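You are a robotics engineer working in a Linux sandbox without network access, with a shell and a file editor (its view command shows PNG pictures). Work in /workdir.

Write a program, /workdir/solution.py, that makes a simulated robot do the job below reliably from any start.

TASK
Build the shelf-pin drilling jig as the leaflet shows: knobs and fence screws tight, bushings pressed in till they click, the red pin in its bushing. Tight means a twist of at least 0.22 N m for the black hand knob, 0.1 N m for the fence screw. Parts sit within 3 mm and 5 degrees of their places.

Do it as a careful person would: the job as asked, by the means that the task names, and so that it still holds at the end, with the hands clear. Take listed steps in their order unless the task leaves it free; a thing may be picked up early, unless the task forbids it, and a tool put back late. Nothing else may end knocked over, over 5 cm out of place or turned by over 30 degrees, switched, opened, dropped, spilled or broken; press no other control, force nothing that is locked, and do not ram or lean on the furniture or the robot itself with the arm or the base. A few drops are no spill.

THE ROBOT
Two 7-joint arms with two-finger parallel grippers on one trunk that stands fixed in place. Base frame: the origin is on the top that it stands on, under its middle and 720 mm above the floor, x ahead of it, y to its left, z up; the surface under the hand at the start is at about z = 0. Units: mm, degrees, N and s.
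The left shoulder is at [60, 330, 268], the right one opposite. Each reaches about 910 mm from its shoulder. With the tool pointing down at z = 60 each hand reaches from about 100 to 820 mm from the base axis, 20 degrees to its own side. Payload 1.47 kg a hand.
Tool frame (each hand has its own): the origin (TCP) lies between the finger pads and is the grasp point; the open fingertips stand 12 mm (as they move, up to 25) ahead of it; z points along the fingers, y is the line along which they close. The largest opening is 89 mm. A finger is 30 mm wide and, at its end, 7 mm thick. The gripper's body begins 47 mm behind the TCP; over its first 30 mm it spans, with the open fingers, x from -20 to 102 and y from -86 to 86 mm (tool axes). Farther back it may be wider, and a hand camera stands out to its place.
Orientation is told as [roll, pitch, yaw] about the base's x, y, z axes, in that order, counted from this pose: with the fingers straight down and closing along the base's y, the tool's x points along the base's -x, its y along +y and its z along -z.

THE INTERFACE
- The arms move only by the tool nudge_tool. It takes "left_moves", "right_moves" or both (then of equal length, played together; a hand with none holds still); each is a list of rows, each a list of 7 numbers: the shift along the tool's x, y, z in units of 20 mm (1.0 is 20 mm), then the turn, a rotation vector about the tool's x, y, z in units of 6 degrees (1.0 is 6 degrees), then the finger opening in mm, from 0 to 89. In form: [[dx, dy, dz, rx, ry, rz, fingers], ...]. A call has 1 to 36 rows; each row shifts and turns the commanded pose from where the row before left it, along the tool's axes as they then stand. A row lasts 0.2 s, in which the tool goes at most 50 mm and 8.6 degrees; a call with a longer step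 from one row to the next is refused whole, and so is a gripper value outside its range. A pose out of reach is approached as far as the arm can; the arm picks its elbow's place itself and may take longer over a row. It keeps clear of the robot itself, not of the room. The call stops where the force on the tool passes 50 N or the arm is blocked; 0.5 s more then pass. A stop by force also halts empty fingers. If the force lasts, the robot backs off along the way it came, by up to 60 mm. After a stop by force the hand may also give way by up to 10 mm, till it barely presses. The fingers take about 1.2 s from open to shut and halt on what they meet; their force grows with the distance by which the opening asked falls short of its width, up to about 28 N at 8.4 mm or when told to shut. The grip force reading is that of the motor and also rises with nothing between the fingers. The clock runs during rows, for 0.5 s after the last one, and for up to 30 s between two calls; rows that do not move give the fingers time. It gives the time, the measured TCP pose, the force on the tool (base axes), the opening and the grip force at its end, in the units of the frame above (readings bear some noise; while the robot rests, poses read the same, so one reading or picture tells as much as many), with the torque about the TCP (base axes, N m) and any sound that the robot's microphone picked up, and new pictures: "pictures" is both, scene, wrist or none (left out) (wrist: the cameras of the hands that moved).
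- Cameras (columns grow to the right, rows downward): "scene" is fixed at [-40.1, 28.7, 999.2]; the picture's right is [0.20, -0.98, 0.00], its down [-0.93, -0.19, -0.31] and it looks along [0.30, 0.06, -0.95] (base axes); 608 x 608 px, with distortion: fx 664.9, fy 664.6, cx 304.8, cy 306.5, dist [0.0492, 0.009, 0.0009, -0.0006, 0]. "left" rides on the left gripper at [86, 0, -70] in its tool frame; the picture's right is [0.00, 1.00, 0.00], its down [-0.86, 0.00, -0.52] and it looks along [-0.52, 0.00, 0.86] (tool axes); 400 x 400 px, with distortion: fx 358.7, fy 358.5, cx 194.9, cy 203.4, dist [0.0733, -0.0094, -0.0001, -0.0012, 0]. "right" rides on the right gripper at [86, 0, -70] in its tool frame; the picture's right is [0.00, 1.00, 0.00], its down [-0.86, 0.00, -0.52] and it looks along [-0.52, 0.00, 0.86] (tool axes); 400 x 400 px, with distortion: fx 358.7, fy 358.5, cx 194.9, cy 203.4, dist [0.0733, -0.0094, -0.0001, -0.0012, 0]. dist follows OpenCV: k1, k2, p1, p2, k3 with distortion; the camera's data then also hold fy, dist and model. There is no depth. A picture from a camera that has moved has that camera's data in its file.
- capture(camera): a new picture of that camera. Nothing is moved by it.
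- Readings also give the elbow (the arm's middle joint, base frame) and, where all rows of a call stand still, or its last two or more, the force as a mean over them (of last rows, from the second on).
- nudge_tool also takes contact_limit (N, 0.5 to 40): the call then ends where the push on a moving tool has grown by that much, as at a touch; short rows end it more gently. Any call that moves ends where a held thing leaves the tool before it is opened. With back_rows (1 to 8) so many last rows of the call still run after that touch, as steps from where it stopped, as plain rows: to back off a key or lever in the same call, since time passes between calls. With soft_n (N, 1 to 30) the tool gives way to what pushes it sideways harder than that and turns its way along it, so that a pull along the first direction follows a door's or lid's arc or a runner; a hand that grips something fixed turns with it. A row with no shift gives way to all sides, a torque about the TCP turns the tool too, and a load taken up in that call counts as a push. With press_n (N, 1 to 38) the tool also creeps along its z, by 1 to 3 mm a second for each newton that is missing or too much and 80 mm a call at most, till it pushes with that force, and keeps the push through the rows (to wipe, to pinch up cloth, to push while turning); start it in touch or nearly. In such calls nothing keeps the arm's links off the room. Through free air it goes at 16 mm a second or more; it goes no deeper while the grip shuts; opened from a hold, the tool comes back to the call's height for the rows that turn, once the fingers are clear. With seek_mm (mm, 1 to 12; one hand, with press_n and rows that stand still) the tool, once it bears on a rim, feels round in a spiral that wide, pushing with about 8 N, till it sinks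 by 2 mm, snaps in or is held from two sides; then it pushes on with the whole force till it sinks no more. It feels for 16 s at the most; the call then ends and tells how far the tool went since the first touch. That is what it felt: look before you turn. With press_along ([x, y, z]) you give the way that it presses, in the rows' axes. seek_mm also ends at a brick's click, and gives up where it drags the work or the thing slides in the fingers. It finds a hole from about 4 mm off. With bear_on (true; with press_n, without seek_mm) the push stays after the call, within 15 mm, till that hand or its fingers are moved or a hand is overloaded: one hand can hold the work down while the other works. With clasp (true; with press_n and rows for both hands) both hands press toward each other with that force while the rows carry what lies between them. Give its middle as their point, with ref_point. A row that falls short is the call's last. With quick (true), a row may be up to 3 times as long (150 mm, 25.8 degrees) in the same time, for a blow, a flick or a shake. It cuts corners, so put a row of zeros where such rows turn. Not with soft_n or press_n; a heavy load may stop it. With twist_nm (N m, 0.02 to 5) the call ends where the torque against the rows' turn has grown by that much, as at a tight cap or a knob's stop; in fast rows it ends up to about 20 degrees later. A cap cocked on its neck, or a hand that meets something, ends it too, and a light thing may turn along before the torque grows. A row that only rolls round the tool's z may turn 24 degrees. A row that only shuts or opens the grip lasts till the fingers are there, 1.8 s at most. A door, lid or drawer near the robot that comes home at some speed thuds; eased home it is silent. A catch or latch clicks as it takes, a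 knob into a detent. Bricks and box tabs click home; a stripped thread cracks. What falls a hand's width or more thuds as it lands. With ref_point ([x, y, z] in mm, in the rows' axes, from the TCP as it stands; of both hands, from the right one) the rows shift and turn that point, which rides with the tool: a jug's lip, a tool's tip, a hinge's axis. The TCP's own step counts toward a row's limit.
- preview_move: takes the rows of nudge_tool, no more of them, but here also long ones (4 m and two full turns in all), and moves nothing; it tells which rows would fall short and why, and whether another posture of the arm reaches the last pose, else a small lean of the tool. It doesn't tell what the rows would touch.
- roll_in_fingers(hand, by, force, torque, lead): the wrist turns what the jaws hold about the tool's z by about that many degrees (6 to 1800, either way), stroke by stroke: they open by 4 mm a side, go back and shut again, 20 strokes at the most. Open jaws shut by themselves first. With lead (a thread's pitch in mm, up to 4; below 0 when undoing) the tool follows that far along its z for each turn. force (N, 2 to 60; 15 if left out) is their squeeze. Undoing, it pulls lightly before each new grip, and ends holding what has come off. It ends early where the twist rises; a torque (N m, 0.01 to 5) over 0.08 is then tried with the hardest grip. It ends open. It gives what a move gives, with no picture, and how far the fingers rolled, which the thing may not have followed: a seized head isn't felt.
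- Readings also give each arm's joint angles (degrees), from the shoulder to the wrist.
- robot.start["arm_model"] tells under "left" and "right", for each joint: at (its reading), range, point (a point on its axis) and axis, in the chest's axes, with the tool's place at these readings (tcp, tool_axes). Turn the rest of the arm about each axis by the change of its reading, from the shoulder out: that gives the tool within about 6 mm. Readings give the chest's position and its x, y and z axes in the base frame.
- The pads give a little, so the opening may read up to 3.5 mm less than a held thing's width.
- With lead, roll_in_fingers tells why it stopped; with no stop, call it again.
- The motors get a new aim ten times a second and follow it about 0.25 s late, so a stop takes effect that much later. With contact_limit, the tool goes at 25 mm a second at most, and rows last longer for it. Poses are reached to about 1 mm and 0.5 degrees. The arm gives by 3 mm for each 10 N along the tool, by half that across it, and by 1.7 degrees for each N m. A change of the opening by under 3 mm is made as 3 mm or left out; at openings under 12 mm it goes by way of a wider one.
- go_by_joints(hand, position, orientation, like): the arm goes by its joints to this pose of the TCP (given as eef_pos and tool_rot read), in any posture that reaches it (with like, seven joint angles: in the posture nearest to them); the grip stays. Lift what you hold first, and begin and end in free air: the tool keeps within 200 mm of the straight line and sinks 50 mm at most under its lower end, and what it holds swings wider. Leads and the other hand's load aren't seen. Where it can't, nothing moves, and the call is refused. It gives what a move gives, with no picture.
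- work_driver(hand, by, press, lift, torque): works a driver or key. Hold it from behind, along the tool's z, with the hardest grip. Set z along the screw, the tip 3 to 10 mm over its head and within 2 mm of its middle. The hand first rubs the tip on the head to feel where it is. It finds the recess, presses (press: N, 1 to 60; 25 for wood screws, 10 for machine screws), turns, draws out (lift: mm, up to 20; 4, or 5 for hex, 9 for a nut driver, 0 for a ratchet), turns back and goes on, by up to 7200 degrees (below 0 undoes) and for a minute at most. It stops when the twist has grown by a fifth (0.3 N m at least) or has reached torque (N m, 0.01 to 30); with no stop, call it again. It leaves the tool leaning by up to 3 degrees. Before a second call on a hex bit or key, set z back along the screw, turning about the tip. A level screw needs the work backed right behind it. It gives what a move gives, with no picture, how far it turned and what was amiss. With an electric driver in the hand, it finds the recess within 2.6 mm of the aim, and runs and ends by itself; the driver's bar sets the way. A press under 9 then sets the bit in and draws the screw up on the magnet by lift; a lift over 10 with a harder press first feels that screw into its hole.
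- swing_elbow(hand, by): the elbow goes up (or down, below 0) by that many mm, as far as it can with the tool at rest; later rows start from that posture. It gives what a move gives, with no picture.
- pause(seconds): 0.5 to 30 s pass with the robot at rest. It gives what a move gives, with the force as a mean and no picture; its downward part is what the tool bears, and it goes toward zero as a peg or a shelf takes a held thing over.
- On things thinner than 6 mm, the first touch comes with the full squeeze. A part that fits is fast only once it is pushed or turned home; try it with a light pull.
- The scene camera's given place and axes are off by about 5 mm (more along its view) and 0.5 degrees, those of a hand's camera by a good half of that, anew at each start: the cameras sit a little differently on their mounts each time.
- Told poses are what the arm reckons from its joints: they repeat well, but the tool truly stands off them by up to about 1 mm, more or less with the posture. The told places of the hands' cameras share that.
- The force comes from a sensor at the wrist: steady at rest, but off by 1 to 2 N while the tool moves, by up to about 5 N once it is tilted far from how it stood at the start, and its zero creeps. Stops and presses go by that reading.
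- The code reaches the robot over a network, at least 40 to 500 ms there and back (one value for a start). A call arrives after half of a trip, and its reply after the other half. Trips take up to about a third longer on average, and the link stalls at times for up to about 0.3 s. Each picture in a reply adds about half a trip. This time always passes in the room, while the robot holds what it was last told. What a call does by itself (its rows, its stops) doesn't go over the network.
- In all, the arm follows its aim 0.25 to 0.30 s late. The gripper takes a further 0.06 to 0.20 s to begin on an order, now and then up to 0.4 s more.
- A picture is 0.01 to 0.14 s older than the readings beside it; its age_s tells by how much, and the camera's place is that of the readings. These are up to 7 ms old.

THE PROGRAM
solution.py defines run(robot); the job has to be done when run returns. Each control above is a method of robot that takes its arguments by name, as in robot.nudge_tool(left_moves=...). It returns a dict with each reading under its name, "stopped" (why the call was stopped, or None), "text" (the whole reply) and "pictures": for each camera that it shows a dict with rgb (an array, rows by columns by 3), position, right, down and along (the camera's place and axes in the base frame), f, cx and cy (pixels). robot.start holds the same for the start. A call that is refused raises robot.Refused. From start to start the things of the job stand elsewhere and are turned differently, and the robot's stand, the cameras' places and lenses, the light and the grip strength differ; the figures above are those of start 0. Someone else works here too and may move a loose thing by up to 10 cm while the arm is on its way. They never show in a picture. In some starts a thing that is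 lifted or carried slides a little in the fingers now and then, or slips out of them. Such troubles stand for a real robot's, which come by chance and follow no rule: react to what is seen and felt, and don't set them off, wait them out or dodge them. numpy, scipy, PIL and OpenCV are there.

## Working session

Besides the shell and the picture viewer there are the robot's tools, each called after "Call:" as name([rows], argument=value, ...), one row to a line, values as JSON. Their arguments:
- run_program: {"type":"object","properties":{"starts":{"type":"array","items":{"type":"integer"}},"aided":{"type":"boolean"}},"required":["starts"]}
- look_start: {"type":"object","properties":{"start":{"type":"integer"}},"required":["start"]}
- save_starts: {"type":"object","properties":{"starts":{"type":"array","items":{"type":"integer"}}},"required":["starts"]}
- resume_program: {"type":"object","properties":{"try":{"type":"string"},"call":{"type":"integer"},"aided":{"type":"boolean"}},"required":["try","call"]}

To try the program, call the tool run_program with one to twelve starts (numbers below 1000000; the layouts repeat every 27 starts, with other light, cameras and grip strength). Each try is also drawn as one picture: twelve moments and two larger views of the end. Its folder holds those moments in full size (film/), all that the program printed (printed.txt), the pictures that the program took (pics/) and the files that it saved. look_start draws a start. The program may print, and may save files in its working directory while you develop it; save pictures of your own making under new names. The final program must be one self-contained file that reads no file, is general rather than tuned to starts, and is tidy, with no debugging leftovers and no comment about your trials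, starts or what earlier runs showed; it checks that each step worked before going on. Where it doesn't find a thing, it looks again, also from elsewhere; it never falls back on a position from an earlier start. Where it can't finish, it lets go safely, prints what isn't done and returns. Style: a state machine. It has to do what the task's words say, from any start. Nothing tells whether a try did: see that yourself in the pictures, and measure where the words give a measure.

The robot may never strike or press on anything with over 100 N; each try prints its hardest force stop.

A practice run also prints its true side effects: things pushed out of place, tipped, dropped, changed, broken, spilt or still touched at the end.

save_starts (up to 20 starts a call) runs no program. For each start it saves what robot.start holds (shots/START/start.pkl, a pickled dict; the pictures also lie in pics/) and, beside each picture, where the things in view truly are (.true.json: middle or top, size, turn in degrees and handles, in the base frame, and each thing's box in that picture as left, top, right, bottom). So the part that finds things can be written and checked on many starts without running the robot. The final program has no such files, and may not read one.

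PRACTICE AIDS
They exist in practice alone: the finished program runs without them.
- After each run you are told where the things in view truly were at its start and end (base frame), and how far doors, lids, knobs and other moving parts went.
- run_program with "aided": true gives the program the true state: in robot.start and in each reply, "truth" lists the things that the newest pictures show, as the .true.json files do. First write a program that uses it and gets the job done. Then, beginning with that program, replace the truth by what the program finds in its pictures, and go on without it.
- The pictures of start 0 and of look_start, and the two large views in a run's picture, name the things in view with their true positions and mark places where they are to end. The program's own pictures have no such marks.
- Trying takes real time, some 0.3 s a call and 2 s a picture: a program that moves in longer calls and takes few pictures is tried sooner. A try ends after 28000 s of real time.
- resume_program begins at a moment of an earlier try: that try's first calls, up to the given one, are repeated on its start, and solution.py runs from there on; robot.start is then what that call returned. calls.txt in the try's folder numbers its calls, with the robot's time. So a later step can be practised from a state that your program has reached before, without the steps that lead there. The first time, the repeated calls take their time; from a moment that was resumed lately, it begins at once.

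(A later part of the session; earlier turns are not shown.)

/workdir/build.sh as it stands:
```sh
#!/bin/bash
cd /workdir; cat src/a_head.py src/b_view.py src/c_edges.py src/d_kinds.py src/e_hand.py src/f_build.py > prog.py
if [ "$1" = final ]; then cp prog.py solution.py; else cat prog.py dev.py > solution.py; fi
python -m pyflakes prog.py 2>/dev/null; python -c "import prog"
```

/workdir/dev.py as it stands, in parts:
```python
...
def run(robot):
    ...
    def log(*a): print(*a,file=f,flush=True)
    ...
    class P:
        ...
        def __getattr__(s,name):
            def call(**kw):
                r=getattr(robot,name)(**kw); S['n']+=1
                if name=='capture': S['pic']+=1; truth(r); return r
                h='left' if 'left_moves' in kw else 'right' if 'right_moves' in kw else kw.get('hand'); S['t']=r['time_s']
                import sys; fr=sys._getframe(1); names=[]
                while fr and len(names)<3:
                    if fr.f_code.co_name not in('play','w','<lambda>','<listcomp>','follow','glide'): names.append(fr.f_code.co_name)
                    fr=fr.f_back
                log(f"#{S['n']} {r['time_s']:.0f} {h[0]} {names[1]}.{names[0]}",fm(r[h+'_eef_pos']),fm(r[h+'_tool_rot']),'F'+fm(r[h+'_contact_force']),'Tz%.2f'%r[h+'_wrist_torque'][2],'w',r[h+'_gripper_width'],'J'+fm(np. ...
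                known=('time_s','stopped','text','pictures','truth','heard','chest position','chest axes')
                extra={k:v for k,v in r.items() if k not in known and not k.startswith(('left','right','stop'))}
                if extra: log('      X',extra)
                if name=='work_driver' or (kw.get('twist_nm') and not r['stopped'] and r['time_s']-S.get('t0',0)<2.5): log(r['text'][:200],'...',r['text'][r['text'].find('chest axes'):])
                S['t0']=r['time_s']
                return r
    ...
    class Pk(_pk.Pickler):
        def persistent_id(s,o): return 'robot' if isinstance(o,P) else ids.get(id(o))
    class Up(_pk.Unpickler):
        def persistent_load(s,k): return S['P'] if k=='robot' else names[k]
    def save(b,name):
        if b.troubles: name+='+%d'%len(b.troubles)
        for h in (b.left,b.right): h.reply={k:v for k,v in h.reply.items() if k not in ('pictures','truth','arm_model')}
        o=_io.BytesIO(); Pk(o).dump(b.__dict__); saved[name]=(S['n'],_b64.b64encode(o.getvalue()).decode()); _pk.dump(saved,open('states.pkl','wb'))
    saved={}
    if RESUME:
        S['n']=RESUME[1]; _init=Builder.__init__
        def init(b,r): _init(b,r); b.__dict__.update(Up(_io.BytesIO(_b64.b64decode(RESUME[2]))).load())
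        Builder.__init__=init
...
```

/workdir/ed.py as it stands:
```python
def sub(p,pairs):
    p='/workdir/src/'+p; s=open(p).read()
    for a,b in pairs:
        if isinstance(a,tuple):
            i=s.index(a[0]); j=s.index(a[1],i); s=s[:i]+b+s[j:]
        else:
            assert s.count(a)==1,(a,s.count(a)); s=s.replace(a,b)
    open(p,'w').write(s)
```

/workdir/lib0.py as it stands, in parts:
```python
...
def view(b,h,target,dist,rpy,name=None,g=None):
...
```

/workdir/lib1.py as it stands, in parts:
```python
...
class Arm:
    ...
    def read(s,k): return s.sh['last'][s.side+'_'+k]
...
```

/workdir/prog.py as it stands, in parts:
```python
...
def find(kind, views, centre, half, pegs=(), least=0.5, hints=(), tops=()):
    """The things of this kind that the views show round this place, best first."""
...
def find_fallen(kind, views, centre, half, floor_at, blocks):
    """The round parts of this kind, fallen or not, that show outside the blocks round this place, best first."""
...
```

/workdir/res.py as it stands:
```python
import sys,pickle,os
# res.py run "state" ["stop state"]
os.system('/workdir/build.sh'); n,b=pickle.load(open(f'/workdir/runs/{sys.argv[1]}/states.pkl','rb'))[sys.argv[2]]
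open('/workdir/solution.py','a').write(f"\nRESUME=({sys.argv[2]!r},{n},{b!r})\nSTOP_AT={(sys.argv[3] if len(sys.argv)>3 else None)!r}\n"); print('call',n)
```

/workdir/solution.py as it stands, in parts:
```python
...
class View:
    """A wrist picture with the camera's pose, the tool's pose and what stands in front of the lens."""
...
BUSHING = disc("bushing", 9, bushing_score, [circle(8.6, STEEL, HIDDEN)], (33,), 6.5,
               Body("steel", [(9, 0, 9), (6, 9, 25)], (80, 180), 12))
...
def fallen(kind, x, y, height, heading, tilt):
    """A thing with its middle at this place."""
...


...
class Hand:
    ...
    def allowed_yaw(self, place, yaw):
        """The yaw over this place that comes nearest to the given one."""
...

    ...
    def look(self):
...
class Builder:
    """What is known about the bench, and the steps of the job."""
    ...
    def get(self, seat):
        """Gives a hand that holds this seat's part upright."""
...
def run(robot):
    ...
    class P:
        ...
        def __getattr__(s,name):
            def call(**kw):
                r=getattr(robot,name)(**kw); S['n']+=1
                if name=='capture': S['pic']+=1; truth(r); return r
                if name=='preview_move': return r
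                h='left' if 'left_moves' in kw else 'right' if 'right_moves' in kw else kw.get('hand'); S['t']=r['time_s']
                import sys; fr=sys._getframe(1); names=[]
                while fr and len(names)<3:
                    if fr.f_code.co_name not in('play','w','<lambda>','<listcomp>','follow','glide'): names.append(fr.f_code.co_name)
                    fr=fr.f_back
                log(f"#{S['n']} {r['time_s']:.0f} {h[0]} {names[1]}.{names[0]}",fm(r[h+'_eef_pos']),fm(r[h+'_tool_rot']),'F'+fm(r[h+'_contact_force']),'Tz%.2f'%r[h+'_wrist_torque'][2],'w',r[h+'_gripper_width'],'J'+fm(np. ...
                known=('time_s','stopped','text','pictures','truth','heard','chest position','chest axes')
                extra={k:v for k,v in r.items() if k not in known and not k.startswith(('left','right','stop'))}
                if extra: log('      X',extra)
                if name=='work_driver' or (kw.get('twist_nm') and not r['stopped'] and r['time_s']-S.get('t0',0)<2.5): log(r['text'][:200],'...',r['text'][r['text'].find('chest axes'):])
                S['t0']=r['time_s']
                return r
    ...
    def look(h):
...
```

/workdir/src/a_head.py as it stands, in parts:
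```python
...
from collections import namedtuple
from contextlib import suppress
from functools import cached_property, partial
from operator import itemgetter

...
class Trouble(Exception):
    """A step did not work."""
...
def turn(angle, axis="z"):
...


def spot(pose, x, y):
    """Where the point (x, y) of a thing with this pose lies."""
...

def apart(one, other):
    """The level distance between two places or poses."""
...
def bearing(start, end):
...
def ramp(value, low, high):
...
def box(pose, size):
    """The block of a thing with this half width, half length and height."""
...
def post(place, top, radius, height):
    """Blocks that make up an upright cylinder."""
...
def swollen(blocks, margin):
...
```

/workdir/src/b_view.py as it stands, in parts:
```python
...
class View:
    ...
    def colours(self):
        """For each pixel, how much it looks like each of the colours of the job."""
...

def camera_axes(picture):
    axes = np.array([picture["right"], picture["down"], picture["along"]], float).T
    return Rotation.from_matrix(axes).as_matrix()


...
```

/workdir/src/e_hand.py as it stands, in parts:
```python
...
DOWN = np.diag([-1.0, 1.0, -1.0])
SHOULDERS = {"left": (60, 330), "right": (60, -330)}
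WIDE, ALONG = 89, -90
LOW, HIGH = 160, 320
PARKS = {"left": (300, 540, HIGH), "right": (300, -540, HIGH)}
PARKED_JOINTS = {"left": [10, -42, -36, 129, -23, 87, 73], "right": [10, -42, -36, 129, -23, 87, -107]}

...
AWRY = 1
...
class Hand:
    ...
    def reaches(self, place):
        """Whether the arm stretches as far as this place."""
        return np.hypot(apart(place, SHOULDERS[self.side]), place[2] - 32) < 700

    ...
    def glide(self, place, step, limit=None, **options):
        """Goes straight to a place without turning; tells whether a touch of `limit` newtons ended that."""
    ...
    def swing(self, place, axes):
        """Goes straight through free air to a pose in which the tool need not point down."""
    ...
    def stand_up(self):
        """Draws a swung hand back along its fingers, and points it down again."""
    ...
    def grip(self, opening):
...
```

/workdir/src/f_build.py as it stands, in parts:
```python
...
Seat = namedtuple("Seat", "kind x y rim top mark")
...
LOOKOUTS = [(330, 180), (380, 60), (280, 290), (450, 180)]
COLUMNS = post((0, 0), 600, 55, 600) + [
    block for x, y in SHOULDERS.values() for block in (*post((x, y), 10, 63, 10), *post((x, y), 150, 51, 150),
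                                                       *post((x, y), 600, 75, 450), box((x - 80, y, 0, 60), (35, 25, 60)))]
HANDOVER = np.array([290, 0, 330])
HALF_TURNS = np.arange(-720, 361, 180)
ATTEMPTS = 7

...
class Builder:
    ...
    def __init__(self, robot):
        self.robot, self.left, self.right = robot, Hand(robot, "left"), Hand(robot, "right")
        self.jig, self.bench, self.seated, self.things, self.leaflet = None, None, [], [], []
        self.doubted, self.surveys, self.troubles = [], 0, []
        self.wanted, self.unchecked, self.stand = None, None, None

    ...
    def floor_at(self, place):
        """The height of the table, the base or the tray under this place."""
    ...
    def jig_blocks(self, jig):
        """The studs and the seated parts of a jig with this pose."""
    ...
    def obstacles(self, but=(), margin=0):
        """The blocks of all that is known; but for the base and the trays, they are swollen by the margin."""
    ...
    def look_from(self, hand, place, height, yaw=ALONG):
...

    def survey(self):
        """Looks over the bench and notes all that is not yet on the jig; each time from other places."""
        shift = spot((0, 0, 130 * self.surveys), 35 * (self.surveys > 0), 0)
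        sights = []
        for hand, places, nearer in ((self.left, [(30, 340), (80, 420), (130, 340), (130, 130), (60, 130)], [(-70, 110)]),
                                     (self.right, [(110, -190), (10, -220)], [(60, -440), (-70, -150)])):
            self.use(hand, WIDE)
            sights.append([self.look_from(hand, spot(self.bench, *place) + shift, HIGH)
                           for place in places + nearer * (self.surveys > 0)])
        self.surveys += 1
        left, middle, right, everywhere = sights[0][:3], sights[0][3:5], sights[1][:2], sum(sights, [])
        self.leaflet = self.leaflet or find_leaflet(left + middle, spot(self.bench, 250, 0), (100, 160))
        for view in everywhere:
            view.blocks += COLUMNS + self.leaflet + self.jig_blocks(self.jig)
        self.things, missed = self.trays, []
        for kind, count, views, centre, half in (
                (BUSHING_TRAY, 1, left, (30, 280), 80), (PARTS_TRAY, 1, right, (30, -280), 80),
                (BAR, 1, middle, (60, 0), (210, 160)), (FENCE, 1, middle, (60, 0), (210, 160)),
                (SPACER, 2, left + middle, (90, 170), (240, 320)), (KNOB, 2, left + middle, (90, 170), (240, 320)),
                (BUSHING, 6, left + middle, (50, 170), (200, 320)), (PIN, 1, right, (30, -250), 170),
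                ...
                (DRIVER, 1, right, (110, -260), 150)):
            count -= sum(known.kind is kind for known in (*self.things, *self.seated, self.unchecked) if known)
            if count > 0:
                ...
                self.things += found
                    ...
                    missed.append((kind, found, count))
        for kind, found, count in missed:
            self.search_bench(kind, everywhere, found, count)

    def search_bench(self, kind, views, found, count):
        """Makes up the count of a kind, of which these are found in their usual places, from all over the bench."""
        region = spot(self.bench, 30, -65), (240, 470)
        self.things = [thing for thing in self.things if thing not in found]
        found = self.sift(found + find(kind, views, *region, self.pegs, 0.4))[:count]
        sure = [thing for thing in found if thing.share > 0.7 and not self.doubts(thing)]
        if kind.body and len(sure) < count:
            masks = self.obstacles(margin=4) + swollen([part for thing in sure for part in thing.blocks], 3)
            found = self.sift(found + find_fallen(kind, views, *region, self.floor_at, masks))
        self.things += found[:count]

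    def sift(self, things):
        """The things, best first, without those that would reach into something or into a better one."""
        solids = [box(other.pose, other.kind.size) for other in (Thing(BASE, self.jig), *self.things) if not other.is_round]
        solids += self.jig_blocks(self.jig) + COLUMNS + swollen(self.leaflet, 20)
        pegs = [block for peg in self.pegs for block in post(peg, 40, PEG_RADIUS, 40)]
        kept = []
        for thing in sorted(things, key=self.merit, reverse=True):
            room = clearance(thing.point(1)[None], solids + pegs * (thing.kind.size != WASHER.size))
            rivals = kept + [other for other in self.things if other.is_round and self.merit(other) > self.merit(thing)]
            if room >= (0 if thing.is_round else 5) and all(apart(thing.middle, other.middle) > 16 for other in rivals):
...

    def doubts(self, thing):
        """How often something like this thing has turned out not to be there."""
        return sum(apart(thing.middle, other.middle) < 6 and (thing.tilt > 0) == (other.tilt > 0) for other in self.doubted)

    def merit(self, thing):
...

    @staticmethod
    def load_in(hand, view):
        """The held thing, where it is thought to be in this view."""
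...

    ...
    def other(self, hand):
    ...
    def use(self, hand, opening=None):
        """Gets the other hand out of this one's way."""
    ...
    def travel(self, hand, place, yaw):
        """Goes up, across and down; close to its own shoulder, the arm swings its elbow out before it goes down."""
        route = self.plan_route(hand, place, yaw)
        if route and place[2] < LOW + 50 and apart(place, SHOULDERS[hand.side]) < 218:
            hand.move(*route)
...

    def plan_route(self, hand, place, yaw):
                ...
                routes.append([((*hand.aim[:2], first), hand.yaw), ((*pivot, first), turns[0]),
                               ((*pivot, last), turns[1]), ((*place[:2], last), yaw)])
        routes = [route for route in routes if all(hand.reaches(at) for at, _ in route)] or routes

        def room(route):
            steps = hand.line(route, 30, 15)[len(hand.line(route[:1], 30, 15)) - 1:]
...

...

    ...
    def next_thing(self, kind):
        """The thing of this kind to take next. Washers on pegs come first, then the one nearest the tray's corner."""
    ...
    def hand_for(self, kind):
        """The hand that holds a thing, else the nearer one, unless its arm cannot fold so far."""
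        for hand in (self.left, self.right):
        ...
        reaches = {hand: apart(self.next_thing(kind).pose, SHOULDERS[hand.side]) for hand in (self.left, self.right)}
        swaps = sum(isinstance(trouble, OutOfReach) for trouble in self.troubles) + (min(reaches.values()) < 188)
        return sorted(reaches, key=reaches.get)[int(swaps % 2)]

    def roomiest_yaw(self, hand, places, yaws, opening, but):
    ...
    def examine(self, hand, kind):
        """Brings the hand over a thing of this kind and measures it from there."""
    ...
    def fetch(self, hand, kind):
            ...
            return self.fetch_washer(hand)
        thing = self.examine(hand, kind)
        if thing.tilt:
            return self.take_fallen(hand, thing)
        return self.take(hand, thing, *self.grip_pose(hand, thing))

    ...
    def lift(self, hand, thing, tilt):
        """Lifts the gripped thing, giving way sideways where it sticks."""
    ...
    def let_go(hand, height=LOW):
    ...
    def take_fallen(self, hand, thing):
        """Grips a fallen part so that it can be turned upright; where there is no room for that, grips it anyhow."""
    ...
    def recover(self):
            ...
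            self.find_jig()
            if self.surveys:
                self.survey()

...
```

Call:
resume_program(try="049_start200", call=598, aided=true)

```text
start 200: the program ran to its end; ended at 1224 s after 36 calls; force stops 0; side effects: none; picture: runs/053_start200/film.png
truly, at the start (base frame, mm): jig base middle [270.0, 60.0, 37.0], turned -90.0 degrees; guide bar middle [384.0, 47.0, 9.0], turned -91.0 degrees; jig fence middle [440.0, 77.0, 10.0], turned -92.0 degrees; jig spacer middle [365.0, 276.0, 10.0], turned -98.0 degrees; fender washer middle [254.0, -165.0, 29.0], turned -90.0 degrees; jig spacer middle [376.0, 334.0, 10.0], turned -87.0 degrees; fender washer middle [254.0, -225.0, 29.0], turned -90.0 degrees; index pin middle [306.0, -245.0, 26.0], turned -90.0 degrees; drill bushing middle [254.0, 365.0, 21.0], turned -90.0 degrees; drill bushing middle [254.0, 315.0, 21.0], turned -90.0 degrees; drill bushing middle [254.0, 265.0, 21.0], turned -90.0 degrees; drill bushing middle [306.0, 365.0, 21.0], turned -90.0 degrees; drill bushing middle [306.0, 315.0, 21.0], turned -90.0 degrees; drill bushing middle [306.0, 265.0, 21.0], turned -90.0 degrees; black hand knob middle [424.0, 230.0, 11.0], turned -106.0 degrees; fence screw middle [306.0, -145.0, 21.0], turned -90.0 degrees
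truly, at the end (base frame, mm): 
30 18 [(100.0, "e robot's body"), (100.0, "e robot's body")]
30 21 [(96.0, "e robot's body"), (101.0, "e robot's body")]
30 24 [(95.0, "e robot's body"), (102.0, "e robot's body")]
30 28 [(96.0, "e robot's body"), (104.0, "e robot's body")]
30 36 [(96.0, "e robot's body"), (107.0, "e robot's body")]
60 18 [(100.0, "e robot's body"), (100.0, "e robot's body")]
60 21 [(96.0, "e robot's body"), (99.0, "e robot's body")]
60 24 [(92.0, "e robot's body"), (99.0, "e robot's body")]
60 28 [(94.0, "e robot's body"), (101.0, "e robot's body")]
60 36 [(94.0, "e robot's body"), (103.0, "e robot's body")]
89 18 [(100.0, "e robot's body"), (100.0, "e robot's body")]
89 21 [(96.0, "e robot's body"), (96.0, "e robot's body")]
89 24 [(90.0, "e robot's body"), (90.0, "e robot's body")]
89 28 [(88.0, "e robot's body"), (91.0, "e robot's body")]
89 36 [(88.0, "e robot's body"), (91.0, "e robot's body")]
calls 634 t 1221.2 cpu 0
```

```bash
cd /workdir && python - <<'E'
from ed import sub
sub('a_head.py',[("from contextlib import suppress\n","from contextlib import suppress\nfrom copy import copy\n")])
sub('b_view.py',[('''

def camera_axes(picture):''','''
    def since(self, earlier):
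        """This view with its colours blanked out wherever an earlier one from the same pose shows the same."""
        old, new = (np.log(cv2.GaussianBlur(view.rgb, (0, 0), 0.7) + 0.05) for view in (earlier, self))
        new, near = new - np.median(new - old), np.ones((5, 5))
        is_new = ramp(np.maximum(cv2.erode(old, near) - new, new - cv2.dilate(old, near)).max(2), 0.04, 0.12)
        changes = copy(self)
        changes.colours = {name: colour * is_new for name, colour in self.colours.items()}
        return changes


def camera_axes(picture):''')])
sub('f_build.py',[
(('COLUMNS = post(','HANDOVER ='),'''# Places and yaws from which a hand sees the rear of the bench and the foot of its own arm.
REAR_LOOKOUTS = {"left": [((150, 150), -180), ((267, 405), -160), ((60, 550), -90)],
                 "right": [((150, -150), -180), ((267, -405), -200), ((60, -550), -270)]}
COLUMNS = post((0, 0), 600, 55, 600) + [
    block for x, y in SHOULDERS.values()
    for block in (*post((x, y), 150, 51, 150), *post((x, y), 600, 75, 450), box((x - 80, y, 0, 60), (35, 25, 60)))]
FLANGES = [block for place in SHOULDERS.values() for block in post(place, 40, 60, 40)]
'''),
("ATTEMPTS = 7","ATTEMPTS = 12"),
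("self.doubted, self.surveys, self.troubles = [], 0, []","self.doubted, self.first_views, self.troubles = [], [], []"),
(('    def survey(self):','        self.leaflet = self.leaflet or'),'''    def survey(self):
        """Looks over the bench and notes all that is not yet on the jig; at every third attempt from other places."""
        attempt = len(self.troubles) + 1
        shift = spot((0, 0, 43 * attempt), 35 * (attempt % 3 == 0), 0)
        sights = []
        for hand, places in ((self.left, [(30, 340), (80, 420), (130, 340), (130, 130), (60, 130)]),
                             (self.right, [(60, -440), (10, -220), (110, -190)])):
            self.use(hand, WIDE)
            lookouts = [(spot(self.bench, *place) + shift, ALONG) for place in places] + REAR_LOOKOUTS[hand.side]
            sights.append([self.look_from(hand, place, HIGH, yaw) for place, yaw in lookouts])
        left, middle, right, everywhere = sights[0][:3], sights[0][3:5], sights[1][1:3], sum(sights, [])
'''),
('''            self.search_bench(kind, everywhere, found, count)
''','''            self.search_bench(kind, everywhere, found, count)
        self.first_views = self.first_views or everywhere
'''),
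(('    def search_bench(','    def sift('),'''    def search_bench(self, kind, views, found, count):
        """Makes up the count of a kind, of which these are found in their usual places, from all over the bench.

        A fallen part is first looked for in what has changed since the first survey.
        """
        region = (250, self.bench[1] - 105), (365, 510)
        self.things = [thing for thing in self.things if thing not in found]
        found = self.sift(found + find(kind, views, *region, self.pegs, 0.4))[:count]
        sure = [thing for thing in found if thing.share > 0.7 and not self.doubts(thing)]
        if kind.body and len(sure) < count:
            masks = self.obstacles(margin=4) + swollen([part for thing in sure for part in thing.blocks], 3)
            changes = [view.since(first) for view, first in zip(views, self.first_views) if apart(view.eye, first.eye) < 8]
            for evidence in filter(None, (changes, views)):
                leads = self.sift(find_fallen(kind, evidence, *region, self.floor_at, masks))
                found = self.sift(found + leads)
                if not all(map(self.doubts, leads)):
                    break
        self.things += found[:count]

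'''),
("solids += self.jig_blocks(self.jig) + COLUMNS + swollen","solids += self.jig_blocks(self.jig) + COLUMNS + FLANGES + swollen"),
("""        return sum(apart(thing.middle, other.middle) < 6 and (thing.tilt > 0) == (other.tilt > 0) for other in self.doubted)
""","""        alike = [other for other in self.doubted if (thing.tilt > 0) == (other.tilt > 0)]
        return sum(apart(thing.middle, other.middle) < (15 if thing.tilt else 6) for other in alike)
"""),
('''                               ((*pivot, last), turns[1]), ((*place[:2], last), yaw)])
''','''                               ((*pivot, last), turns[1]), ((*place[:2], last), yaw)])
        if min(hand.aim[0], place[0]) < 100:
            routes += [[(up, hand.yaw), ((*via, HIGH), -180), (over, yaw)] for via in GATES[hand.side]]
'''),
("COLUMNS = post((0, 0)",'''GATES = {"left": [(70, 150), (220, 540)], "right": [(70, -150), (220, -540)]}
COLUMNS = post((0, 0)'''),
('''"""The hand that holds a thing, else the nearer one, unless its arm cannot fold so far."""''','''"""The hand that holds a thing, else the nearer one, unless only the other can take it with the tool upright."""'''),
('''        swaps = sum(isinstance(trouble, OutOfReach) for trouble in self.troubles) + (min(reaches.values()) < 188)
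''','''        swaps = sum(isinstance(trouble, OutOfReach) for trouble in self.troubles)
        swaps += 130 < min(reaches.values()) < FOLDED and max(reaches.values()) < STRETCHED
'''),
('''        thing = self.examine(hand, kind)
        if thing.tilt:
            return self.take_fallen(hand, thing)
''','''        if kind.body and apart(self.next_thing(kind).pose, SHOULDERS[hand.side]) < FOLDED:
            return self.reach_in(hand, self.next_thing(kind))
        thing = self.examine(hand, kind)
        if thing.tilt:
            return self.take_fallen(hand, thing)
'''),
('''    @staticmethod
    def girth(''','''    def reach_in(self, hand, thing):
        """Grips a part that lies close to the arm's own column, with the tool leaning away from that."""
        column = (*SHOULDERS[hand.side], bearing(SHOULDERS[hand.side], thing.middle))
        axes = turn(column[2] - 180) @ DOWN @ turn(-24, "y")
        place = np.array([*spot(column, max(apart(thing.middle, column) + 8, 93), 0), self.floor_at(thing.middle) + 29.5])
        hand.opening = 60
        self.travel(hand, (*spot(column, 205, 0), 190), column[2] - 180)
        hand.swing(place - 70 * axes[:, 2], axes)
        with suppress(OutOfReach):
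            hand.glide(place, 3, 4)
        hand.grip(0)
        if hand.width < 3.5:
            self.doubted.append(thing)
            raise Trouble(f"the fingers missed the {thing.kind.name}")
        hand.glide(hand.aim - 15 * axes[:, 2], 3)
        self.lift(hand, thing, AWRY)
        hand.stand_up()

    @staticmethod
    def girth('''),
("            if self.surveys:\n","            if self.first_views:\n"),
("apart(place, SHOULDERS[hand.side]) < 218","apart(place, SHOULDERS[hand.side]) < FOLDED + 30"),
])
sub('e_hand.py',[("LOW, HIGH = 160, 320\n","LOW, HIGH = 160, 320\nFOLDED, STRETCHED = 188, 700\n"),("place[2] - 32) < 700","place[2] - 32) < STRETCHED")])
E
./build.sh; grep -n "surveys" src/*.py
```

```text
(no output)
```

```bash
cd /workdir && python - <<'E'
s=open('dev.py').read()
s=s.replace("""        def persistent_id(s,o): return 'robot' if isinstance(o,P) else ids.get(id(o))
""","""        def persistent_id(s,o):
            if isinstance(o,View):
                if o.n not in firsts:
                    firsts[o.n]=({**o.picture,'rgb':cv2.imencode('.png',np.asarray(o.picture['rgb'],np.uint8))[1].tobytes()},o.tcp,o.tool,o.eye,o.axes); _pk.dump(firsts,open('firsts.pkl','wb'))
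                return ('view',o.n)
            return 'robot' if isinstance(o,P) else ids.get(id(o))
    firsts={}
    def unview(n):
        pic,tcp,tool,eye,axes=_pk.loads(_b64.b64decode(FIRSTS))[n]; pic['rgb']=cv2.imdecode(np.frombuffer(pic['rgb'],np.uint8),1)
        v=View(pic,np.zeros(6),tcp,tool,[]); v.eye,v.axes,v.n=eye,axes,n; return v
""").replace("return S['P'] if k=='robot' else names[k]","return S['P'] if k=='robot' else unview(k[1]) if isinstance(k,tuple) else names[k]")
s=s.replace("h='left' if 'left_moves'","if name=='preview_move': return r\n                h='left' if 'left_moves'")
open('dev.py','w').write(s)
s=open('res.py').read()
s+="""
import base64
f=f'/workdir/runs/{sys.argv[1]}/firsts.pkl'
if os.path.exists(f): open('/workdir/solution.py','a').write(f"FIRSTS={base64.b64encode(open(f,'rb').read())!r}\\n")
"""
open('res.py','w').write(s)
E
cat > x4.py <<'E'

_fb=Builder.fit_bushing
def _exp(b,seat):
    if not b.doubted and not b.left.load and not hasattr(b,'inj'):
        b.inj=1; b.things=[t for t in b.things if t.kind is not BUSHING]+[fallen(BUSHING,112,370,8,0,80)]; b.troubles=[]
    _fb(b,seat)
Builder.fit_bushing=_exp
E
python res.py 049_start200 "press in bushing 6+1" "fit pin 1" && cat x4.py >> solution.py
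```

```text
call 598
```

Call:
resume_program(try="049_start200", call=598, aided=true)

```text
start 200: the program ran to its end; ended at 1365 s after 44 calls; force stops 0; side effects: none; picture: runs/054_start200/film.png
truly, at the start (base frame, mm): jig base middle [270.0, 60.0, 37.0], turned -90.0 degrees; guide bar middle [384.0, 47.0, 9.0], turned -91.0 degrees; jig fence middle [440.0, 77.0, 10.0], turned -92.0 degrees; jig spacer middle [365.0, 276.0, 10.0], turned -98.0 degrees; fender washer middle [254.0, -165.0, 29.0], turned -90.0 degrees; jig spacer middle [376.0, 334.0, 10.0], turned -87.0 degrees; fender washer middle [254.0, -225.0, 29.0], turned -90.0 degrees; index pin middle [306.0, -245.0, 26.0], turned -90.0 degrees; drill bushing middle [254.0, 365.0, 21.0], turned -90.0 degrees; drill bushing middle [254.0, 315.0, 21.0], turned -90.0 degrees; drill bushing middle [254.0, 265.0, 21.0], turned -90.0 degrees; drill bushing middle [306.0, 365.0, 21.0], turned -90.0 degrees; drill bushing middle [306.0, 315.0, 21.0], turned -90.0 degrees; drill bushing middle [306.0, 265.0, 21.0], turned -90.0 degrees; black hand knob middle [424.0, 230.0, 11.0], turned -106.0 degrees; fence screw middle [306.0, -145.0, 21.0], turned -90.0 degrees
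truly, at the end (base frame, mm): jig base middle [262.0, 55.0, 37.0], turned -92.0 degrees; guide bar middle [240.0, 55.0, 47.0], turned -92.0 degrees; jig fence middle [440.0, 77.0, 10.0], turned -92.0 degrees; fender washer middle [244.0, 180.0, 57.0], turned -74.0 degrees; fender washer middle [236.0, -70.0, 57.0], turned -73.0 degrees; index pin middle [306.0, -245.0, 26.0], turned -90.0 degrees; drill bushing middle [115.0, 379.0, 8.0], turned 3.0 degrees; drill bushing middle [239.0, 7.0, 53.0], turned -91.0 degrees; drill bushing middle [238.0, -25.0, 53.0], turned -91.0 degrees; drill bushing middle [242.0, 103.0, 53.0], turned -72.0 degrees; drill bushing middle [241.0, 71.0, 53.0], turned -92.0 degrees; drill bushing middle [240.0, 39.0, 53.0], turned -90.0 degrees; black hand knob middle [237.0, -69.0, 69.0], turned -155.0 degrees; fence screw middle [306.0, -145.0, 21.0], turned -90.0 degrees; black hand knob middle [244.0, 181.0, 69.0], turned -132.0 degrees; fence screw middle [306.0, -195.0, 21.0], turned -90.0 degrees
press in bushing 6: the left hand did not get to its place
recover: the left hand was stopped on its way
recover: the bushing has slipped from the fingers
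press in bushing 6: no bushing is in sight
press in bushing 6: no bushing is in sight
press in bushing 6: no bushing is in sight
press in bushing 6: no bushing is in sight
press in bushing 6: no bushing is in sight
press in bushing 6: no bushing is in sight
press in bushing 6: no bushing is in sight
press in bushing 6: no bushing is in sight
press in bushing 6: no bushing is in sight
Not done: "press in bushing 6" and all that follows it.
calls 642 t 1365.3 cpu 60
```

```bash
cd /workdir && grep -v "      T" runs/054_start200/trace.txt | head -24 | cut -c1-260
```

```text
== press in bushing 6 call 598 t 0
#599 1207 r travel.move [300.0 -538.7 319.3] [0.0 0.0 -89.9] F[0.1 0.5 -0.2] Tz-0.03 w 88.9 J[22 -42 -30]  
#600 1210 l travel.move [222.5 455.7 320.5] [0.1 0.2 -142.7] F[0.3 0.7 0.5] Tz0.01 w 59.7 J[23 -28 -27]  
#601 1212 l travel.move [222.3 455.2 189.8] [0.0 -0.1 -142.6] F[0.2 0.8 0.6] Tz0.02 w 59.7 J[17 -41 -40]  
#602 1214 l reach_in.swing [155.4 404.4 93.6] [-0.3 -23.9 -142.3] F[0.4 0.9 0.2] Tz0.05 w 59.7 J[15 -61 -42]  
#603 1221 l fetch.reach_in [133.1 387.9 29.5] [-0.3 -23.9 -142.3] F[0.5 0.9 0.4] Tz0.06 w 59.7 J[16 -92 -73]  
#604 1223 l reach_in.grip [133.2 387.9 29.6] [-0.3 -23.9 -142.3] F[0.5 0.6 0.5] Tz0.05 w 12.1 J[16 -92 -74]  
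#605 1225 l fetch.reach_in [136.9 390.0 40.1] [-0.3 -23.3 -142.2] F[-0.6 -1.6 -13.6] Tz0.11 w 12.1 J[17 -86 -68]  
#606 1226 l lift.slide [137.6 390.7 41.6] [-0.4 -23.3 -142.3] F[-2.8 1.3 -13.9] Tz0.05 w 11.7 J[18 -86 -68]  
#607 1227 l lift.slide [137.7 390.7 41.6] [-0.4 -23.3 -142.3] F[-2.6 1.2 -14.0] Tz0.04 w 11.7 J[18 -86 -68]  
#608 1228 l lift.slide [137.8 390.7 41.6] [-0.4 -23.3 -142.3] F[-2.5 1.3 -14.0] Tz0.04 w 11.7 J[18 -86 -68]  
!! press in bushing 6 OutOfReach('the left hand did not get to its place')
#609 1229 l stand_up.swing [137.3 391.4 41.0] [-0.5 -23.2 -142.3] F[-2.3 3.2 -2.5] Tz-0.02 w 11.7 J[18 -86 -68]  STOP stopped in row 1 (left hand): the arm was blocked (arm near the robot's body); the commanded pose is now the measured one
#610 1230 l stand_up.swing [153.3 402.1 85.4] [-0.4 -23.1 -142.3] F[0.4 1.3 0.2] Tz0.05 w 0.0 J[27 -73 -55]  STOP stopped in row 3 (left hand): the held thing left the tool; the commanded pose is now the measured one
#611 1231 l free_hands.grip [153.2 402.2 84.9] [-0.4 -23.3 -142.3] F[0.3 0.9 0.1] Tz0.05 w 10.1 J[27 -74 -55]  
#612 1234 l stand_up.swing [206.7 441.9 242.2] [-0.3 -23.0 -142.3] F[0.3 0.8 0.2] Tz0.04 w 10.1 J[49 -51 -32]  
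#613 1236 l stand_up.swing [206.4 441.7 241.7] [-0.1 0.2 -142.4] F[0.1 0.6 0.4] Tz0.02 w 10.1 J[42 -35 -40]  
#614 1239 l travel.move [299.3 541.0 319.3] [-0.2 -0.2 -90.1] F[0.0 0.6 0.6] Tz0.03 w 10.1 J[42 -47 -42]  
#615 1240 l unwind.take_posture [299.2 540.3 319.0] [-0.4 0.1 -90.1] F[0.1 0.6 0.5] Tz0.00 w 10.1 J[10 -36 -23]  
#616 1244 l travel.move [329.8 180.8 321.8] [0.1 -0.4 -89.9] F[0.1 0.7 0.5] Tz0.02 w 88.9 J[22 5 3]  
   look 1
== press in bushing 6 call 617 t 1244.0
!! press in bushing 6 Trouble('no bushing is in sight')
#618 1254 l travel.move [299.8 541.4 320.3] [0.1 -0.2 -90.0] F[0.1 0.5 0.4] Tz0.02 w 88.9 J[10 -36 -23]  
```

```bash
cd /workdir && cat > x4.py <<'E'

def _exp(b,seat):
    hand=b.left; b.use(hand); thing=fallen(BUSHING,112,370,8,0,80)
    column = (*SHOULDERS[hand.side], bearing(SHOULDERS[hand.side], thing.middle))
    axes = turn(column[2] - 180) @ DOWN @ turn(-24, "y")
    place = np.array([*spot(column, 93, 0), 29.5])
    hand.opening = 60
    b.travel(hand, (*spot(column, 205, 0), 190), column[2] - 180)
    hand.swing(place - 70 * axes[:, 2], axes)
    hand.glide(place, 3, 4)
    hand.grip(0); hand.look(); b.robot.capture(camera='scene')
    for k in range(4):
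        hand.glide(hand.aim - 4 * axes[:, 2], 3)
    hand.look(); b.robot.capture(camera='scene')
    for k in range(4):
        hand.glide(hand.aim + 5*turn(column[2])[:,0], 3)
    hand.look()
    raise SystemExit
Builder.fit_bushing=_exp
E
python res.py 049_start200 "press in bushing 6+1" "fit pin 1" && cat x4.py >> solution.py
```

```text
call 598
```

Call:
resume_program(try="049_start200", call=598, aided=true)

```text
start 200: the program ran to its end; ended at 1234 s after 19 calls; force stops 0; side effects: sj bush0 is still touched; picture: runs/055_start200/film.png
truly, at the start (base frame, mm): jig base middle [270.0, 60.0, 37.0], turned -90.0 degrees; guide bar middle [384.0, 47.0, 9.0], turned -91.0 degrees; jig fence middle [440.0, 77.0, 10.0], turned -92.0 degrees; jig spacer middle [365.0, 276.0, 10.0], turned -98.0 degrees; fender washer middle [254.0, -165.0, 29.0], turned -90.0 degrees; jig spacer middle [376.0, 334.0, 10.0], turned -87.0 degrees; fender washer middle [254.0, -225.0, 29.0], turned -90.0 degrees; index pin middle [306.0, -245.0, 26.0], turned -90.0 degrees; drill bushing middle [254.0, 365.0, 21.0], turned -90.0 degrees; drill bushing middle [254.0, 315.0, 21.0], turned -90.0 degrees; drill bushing middle [254.0, 265.0, 21.0], turned -90.0 degrees; drill bushing middle [306.0, 365.0, 21.0], turned -90.0 degrees; drill bushing middle [306.0, 315.0, 21.0], turned -90.0 degrees; drill bushing middle [306.0, 265.0, 21.0], turned -90.0 degrees; black hand knob middle [424.0, 230.0, 11.0], turned -106.0 degrees; fence screw middle [306.0, -145.0, 21.0], turned -90.0 degrees
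truly, at the end (base frame, mm): jig base middle [262.0, 55.0, 37.0], turned -92.0 degrees; guide bar middle [240.0, 55.0, 47.0], turned -92.0 degrees; jig fence middle [440.0, 77.0, 10.0], turned -92.0 degrees; index pin middle [306.0, -245.0, 26.0], turned -90.0 degrees; drill bushing middle [137.0, 391.0, 25.0], turned -115.0 degrees; drill bushing middle [239.0, 7.0, 53.0], turned -91.0 degrees; drill bushing middle [238.0, -25.0, 53.0], turned -91.0 degrees; drill bushing middle [242.0, 103.0, 53.0], turned -72.0 degrees; drill bushing middle [241.0, 71.0, 53.0], turned -92.0 degrees; drill bushing middle [240.0, 39.0, 53.0], turned -90.0 degrees; black hand knob middle [237.0, -69.0, 69.0], turned -155.0 degrees; fence screw middle [306.0, -145.0, 21.0], turned -90.0 degrees; black hand knob middle [244.0, 181.0, 69.0], turned -132.0 degrees; fence screw middle [306.0, -195.0, 21.0], turned -90.0 degrees; pressure bar middle [283.0, 520.0, 15.0], turned -90.0 degrees; maple strip middle [280.0, 570.0, 16.0], turned -91.0 degrees
calls 617 t 1233.0 cpu 0
```

```bash
cd /workdir && grep -v "      T" runs/055_start200/trace.txt | sed -n 6,24p | cut -c1-150; grep " T drill" runs/055_start200/trace.txt | grep -v "53.0"; ls runs/055_start200/pics | grep png | sort -n | tail -5 | tr '\n' ' '; python - <<'E'
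from PIL import Image
import glob
fs=sorted(glob.glob('runs/055_start200/pics/*.png'),key=lambda f:int(f.split('/')[-1].split('_')[0]))[-5:]
M=Image.new('RGB',(1200,800))
L=[f for f in fs if 'left' in f]; S=[f for f in fs if 'scene' in f]
for k,f in enumerate(L): M.paste(Image.open(f).convert('RGB').rotate(180),(400*k,0))
for k,f in enumerate(S): M.paste(Image.open(f).convert('RGB').crop((0,150,250,400)).resize((400,400)),(400*k,400))
M.save('m1.png')
E
```

```text
#603 1220 l run._exp [133.2 387.5 29.7] [-0.1 -24.0 -142.3] F[0.7 0.9 0.4] Tz0.05 w 59.7 J[10 -75 -57]  
#604 1222 l _exp.grip [133.3 387.5 29.8] [-0.1 -23.9 -142.3] F[0.5 0.8 0.5] Tz0.06 w 12.1 J[10 -75 -57]  
   look 1
#607 1224 l run._exp [134.9 388.4 33.9] [-0.1 -23.9 -142.3] F[0.5 0.8 -0.1] Tz0.04 w 12.1 J[10 -74 -56]  
#608 1225 l run._exp [135.8 389.7 37.0] [-0.1 -23.9 -142.3] F[0.5 0.8 -0.2] Tz0.03 w 12.1 J[10 -73 -55]  
#609 1226 l run._exp [136.7 390.5 39.8] [-0.1 -23.8 -142.3] F[-0.9 0.3 -4.4] Tz0.03 w 12.1 J[10 -72 -54]  
#610 1227 l run._exp [137.2 390.9 40.9] [-0.2 -23.4 -142.4] F[-2.2 2.4 -12.0] Tz-0.02 w 12.1 J[10 -71 -54]  
   look 3
#613 1229 l run._exp [141.4 394.3 42.9] [-0.2 -23.6 -142.4] F[-3.0 1.4 -7.1] Tz0.00 w 11.3 J[12 -72 -53]  
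#614 1231 l run._exp [145.9 398.1 44.5] [-0.1 -23.9 -142.3] F[0.3 0.7 -0.1] Tz0.05 w 11.3 J[14 -72 -53]  
#615 1232 l run._exp [150.2 400.0 44.3] [-0.1 -23.9 -142.3] F[0.3 0.8 0.1] Tz0.05 w 11.3 J[15 -73 -53]  
#616 1233 l run._exp [154.2 404.2 44.0] [-0.1 -23.9 -142.3] F[0.3 0.7 0.1] Tz0.04 w 11.3 J[17 -74 -53]  
   look 5
      T drill bushing [116.0, 375.0, 13.0] -106.0 180
      T drill bushing [120.0, 378.0, 23.0] -106.0 175
      T drill bushing [120.0, 379.0, 23.0] -106.0 175
      T drill bushing [137.0, 391.0, 25.0] -115.0 166
665_left.png 666_scene.png 671_left.png 672_scene.png 677_left.png 
```

View /workdir/m1.png

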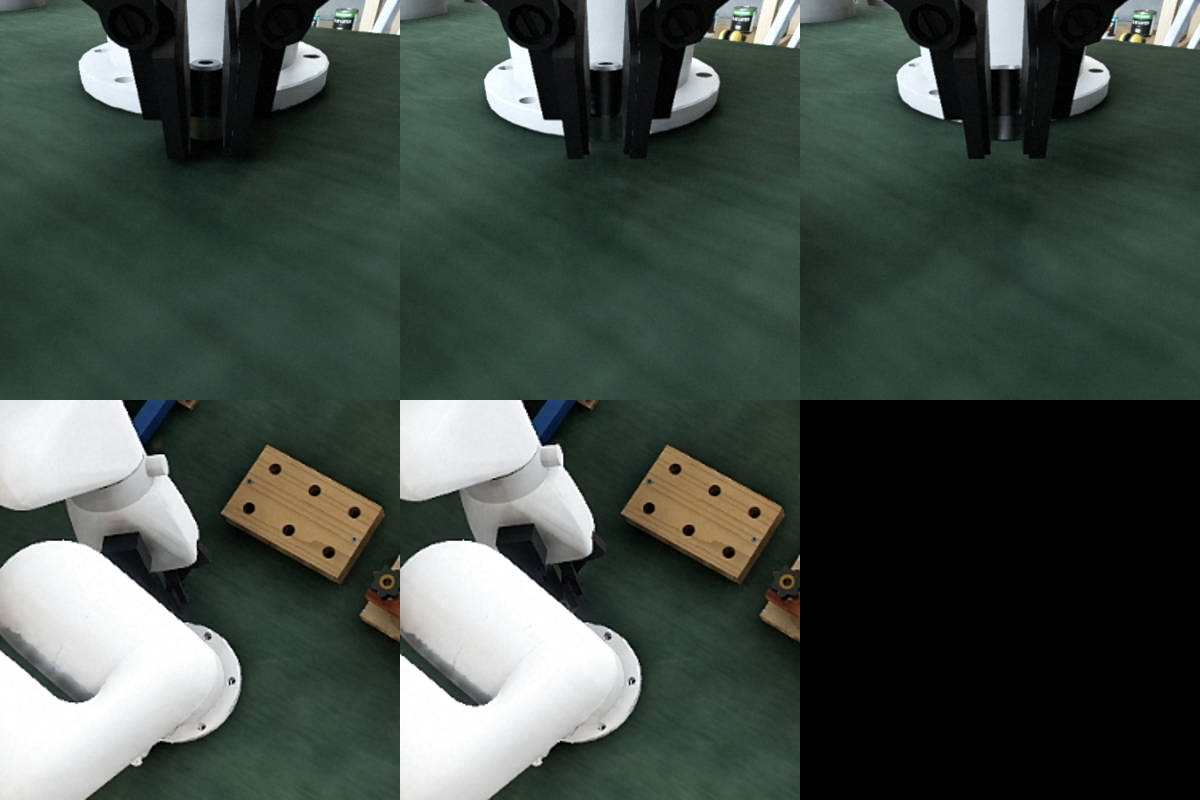

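```bash
cd /workdir && python - <<'E'
from ed import sub
sub('f_build.py',[("        hand.glide(hand.aim - 15 * axes[:, 2], 3)\n","        hand.glide(hand.aim + turn(column[2]) @ (25, 0, 8), 3)\n")])
E
./build.sh; cat >> solution.py <<'E'

# experiment: put parts down at chosen places as if they had fallen there
_carry0=Builder.carry_to
PLACES={}
def _carry(b,hand,seat):
    if PLAN and seat.kind.name==PLAN[0][0] and seat not in PLACES:
        PLACES[seat]=1; _,how,a,c=PLAN.pop(0)
        if how=='col':
            column=(*SHOULDERS[hand.side],a); axes=turn(a-180)@DOWN@turn(-30,'y')
            b.travel(hand,(*spot(column,205,0),190),a-180); place=np.array([*spot(column,c,0),50.])
            hand.swing(place-70*axes[:,2],axes); hand.swing(place,axes)
        else: b.travel(hand,(a,c,75),hand.allowed_yaw((a,c),-180))
        b.let_go(hand); raise Trouble('the %s has slipped (put)'%seat.kind.name)
    return _carry0(b,hand,seat)
Builder.carry_to=_carry
Seat.__hash__=lambda s:id(s); Seat.__eq__=lambda s,o:s is o
SKIP=('washer','tighten','drive','driver','fence')
PLAN=[('spacer','col',20,120),('spacer','xy',-20,140),('knob','col',60,125),('bushing','col',-30,110),('bushing','col',45,110),('bushing','xy',30,560),('pin','col',10,120),('screw','col',-30,115)]
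E
sed -n '/^# experiment: put/,$p' solution.py > put.txt
```

```text
(no output)
```

Call:
run_program(starts=[261], aided=true)

```text
start 261: the program ran to its end; ended at 3102 s after 1408 calls; force stops 3, the hardest at 50 N; side effects: none; picture: runs/056_start261/film.png
truly, at the start (base frame, mm): jig base middle [270.0, 60.0, 37.0], turned -90.0 degrees; guide bar middle [374.0, 89.0, 9.0], turned -92.0 degrees; jig fence middle [464.0, 99.0, 10.0], turned -95.0 degrees; jig spacer middle [353.0, 278.0, 10.0], turned -93.0 degrees; fender washer middle [254.0, -165.0, 29.0], turned -90.0 degrees; jig spacer middle [349.0, 345.0, 10.0], turned -69.0 degrees; fender washer middle [254.0, -225.0, 29.0], turned -90.0 degrees; index pin middle [306.0, -245.0, 26.0], turned -90.0 degrees; drill bushing middle [254.0, 365.0, 21.0], turned -90.0 degrees; drill bushing middle [254.0, 315.0, 21.0], turned -90.0 degrees; drill bushing middle [254.0, 265.0, 21.0], turned -90.0 degrees; drill bushing middle [306.0, 365.0, 21.0], turned -90.0 degrees; drill bushing middle [306.0, 315.0, 21.0], turned -90.0 degrees; drill bushing middle [306.0, 265.0, 21.0], turned -90.0 degrees; black hand knob middle [407.0, 287.0, 11.0], turned -93.0 degrees; fence screw middle [306.0, -145.0, 21.0], turned -90.0 degrees
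truly, at the end (base frame, mm): jig base middle [274.0, 58.0, 37.0], turned -91.0 degrees; guide bar middle [252.0, 58.0, 47.0], turned -91.0 degrees; jig fence middle [464.0, 99.0, 10.0], turned -95.0 degrees; fender washer middle [254.0, -165.0, 29.0], turned -90.0 degrees; jig spacer middle [254.0, 183.0, 28.0], turned -36.0 degrees; fender washer middle [254.0, -225.0, 29.0], turned -90.0 degrees; index pin middle [306.0, -245.0, 26.0], turned -90.0 degrees; drill bushing middle [252.0, 42.0, 53.0], turned 157.0 degrees; drill bushing middle [253.0, 106.0, 53.0], turned 157.0 degrees; drill bushing middle [251.0, -22.0, 53.0], turned -91.0 degrees; drill bushing middle [252.0, 10.0, 53.0], turned -91.0 degrees; drill bushing middle [30.0, 560.0, 13.0], turned 180.0 degrees; drill bushing middle [253.0, 74.0, 53.0], turned -91.0 degrees; black hand knob middle [250.0, -67.0, 76.0], turned 26.0 degrees; fence screw middle [306.0, -145.0, 21.0], turned -90.0 degrees; black hand knob middle [253.0, 183.0, 76.0], turned -40.0 degrees
fit spacer 1: the fingers do not get round the spacer
fit spacer 1: the fingers do not get round the spacer
fit spacer 1: the spacer has slipped (put)
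fit spacer 2: the spacer has slipped (put)
start knob 1: the knob has slipped (put)
press in bushing 1: the bushing has slipped (put)
press in bushing 2: the bushing has slipped (put)
press in bushing 3: the bushing has slipped (put)
press in bushing 6: the left hand was stopped on its way
press in bushing 6: the fingers missed the bushing
press in bushing 6: the fingers missed the bushing
press in bushing 6: the fingers missed the bushing
press in bushing 6: the fingers missed the bushing
press in bushing 6: the fingers missed the bushing
press in bushing 6: the fingers missed the bushing
recover: the left hand was stopped on its way
press in bushing 6: the fingers missed the bushing
press in bushing 6: the fingers missed the bushing
press in bushing 6: the fingers missed the bushing
press in bushing 6: the fingers missed the bushing
Not done: "press in bushing 6" and all that follows it.
calls 1408 t 3101.5 cpu 303
```

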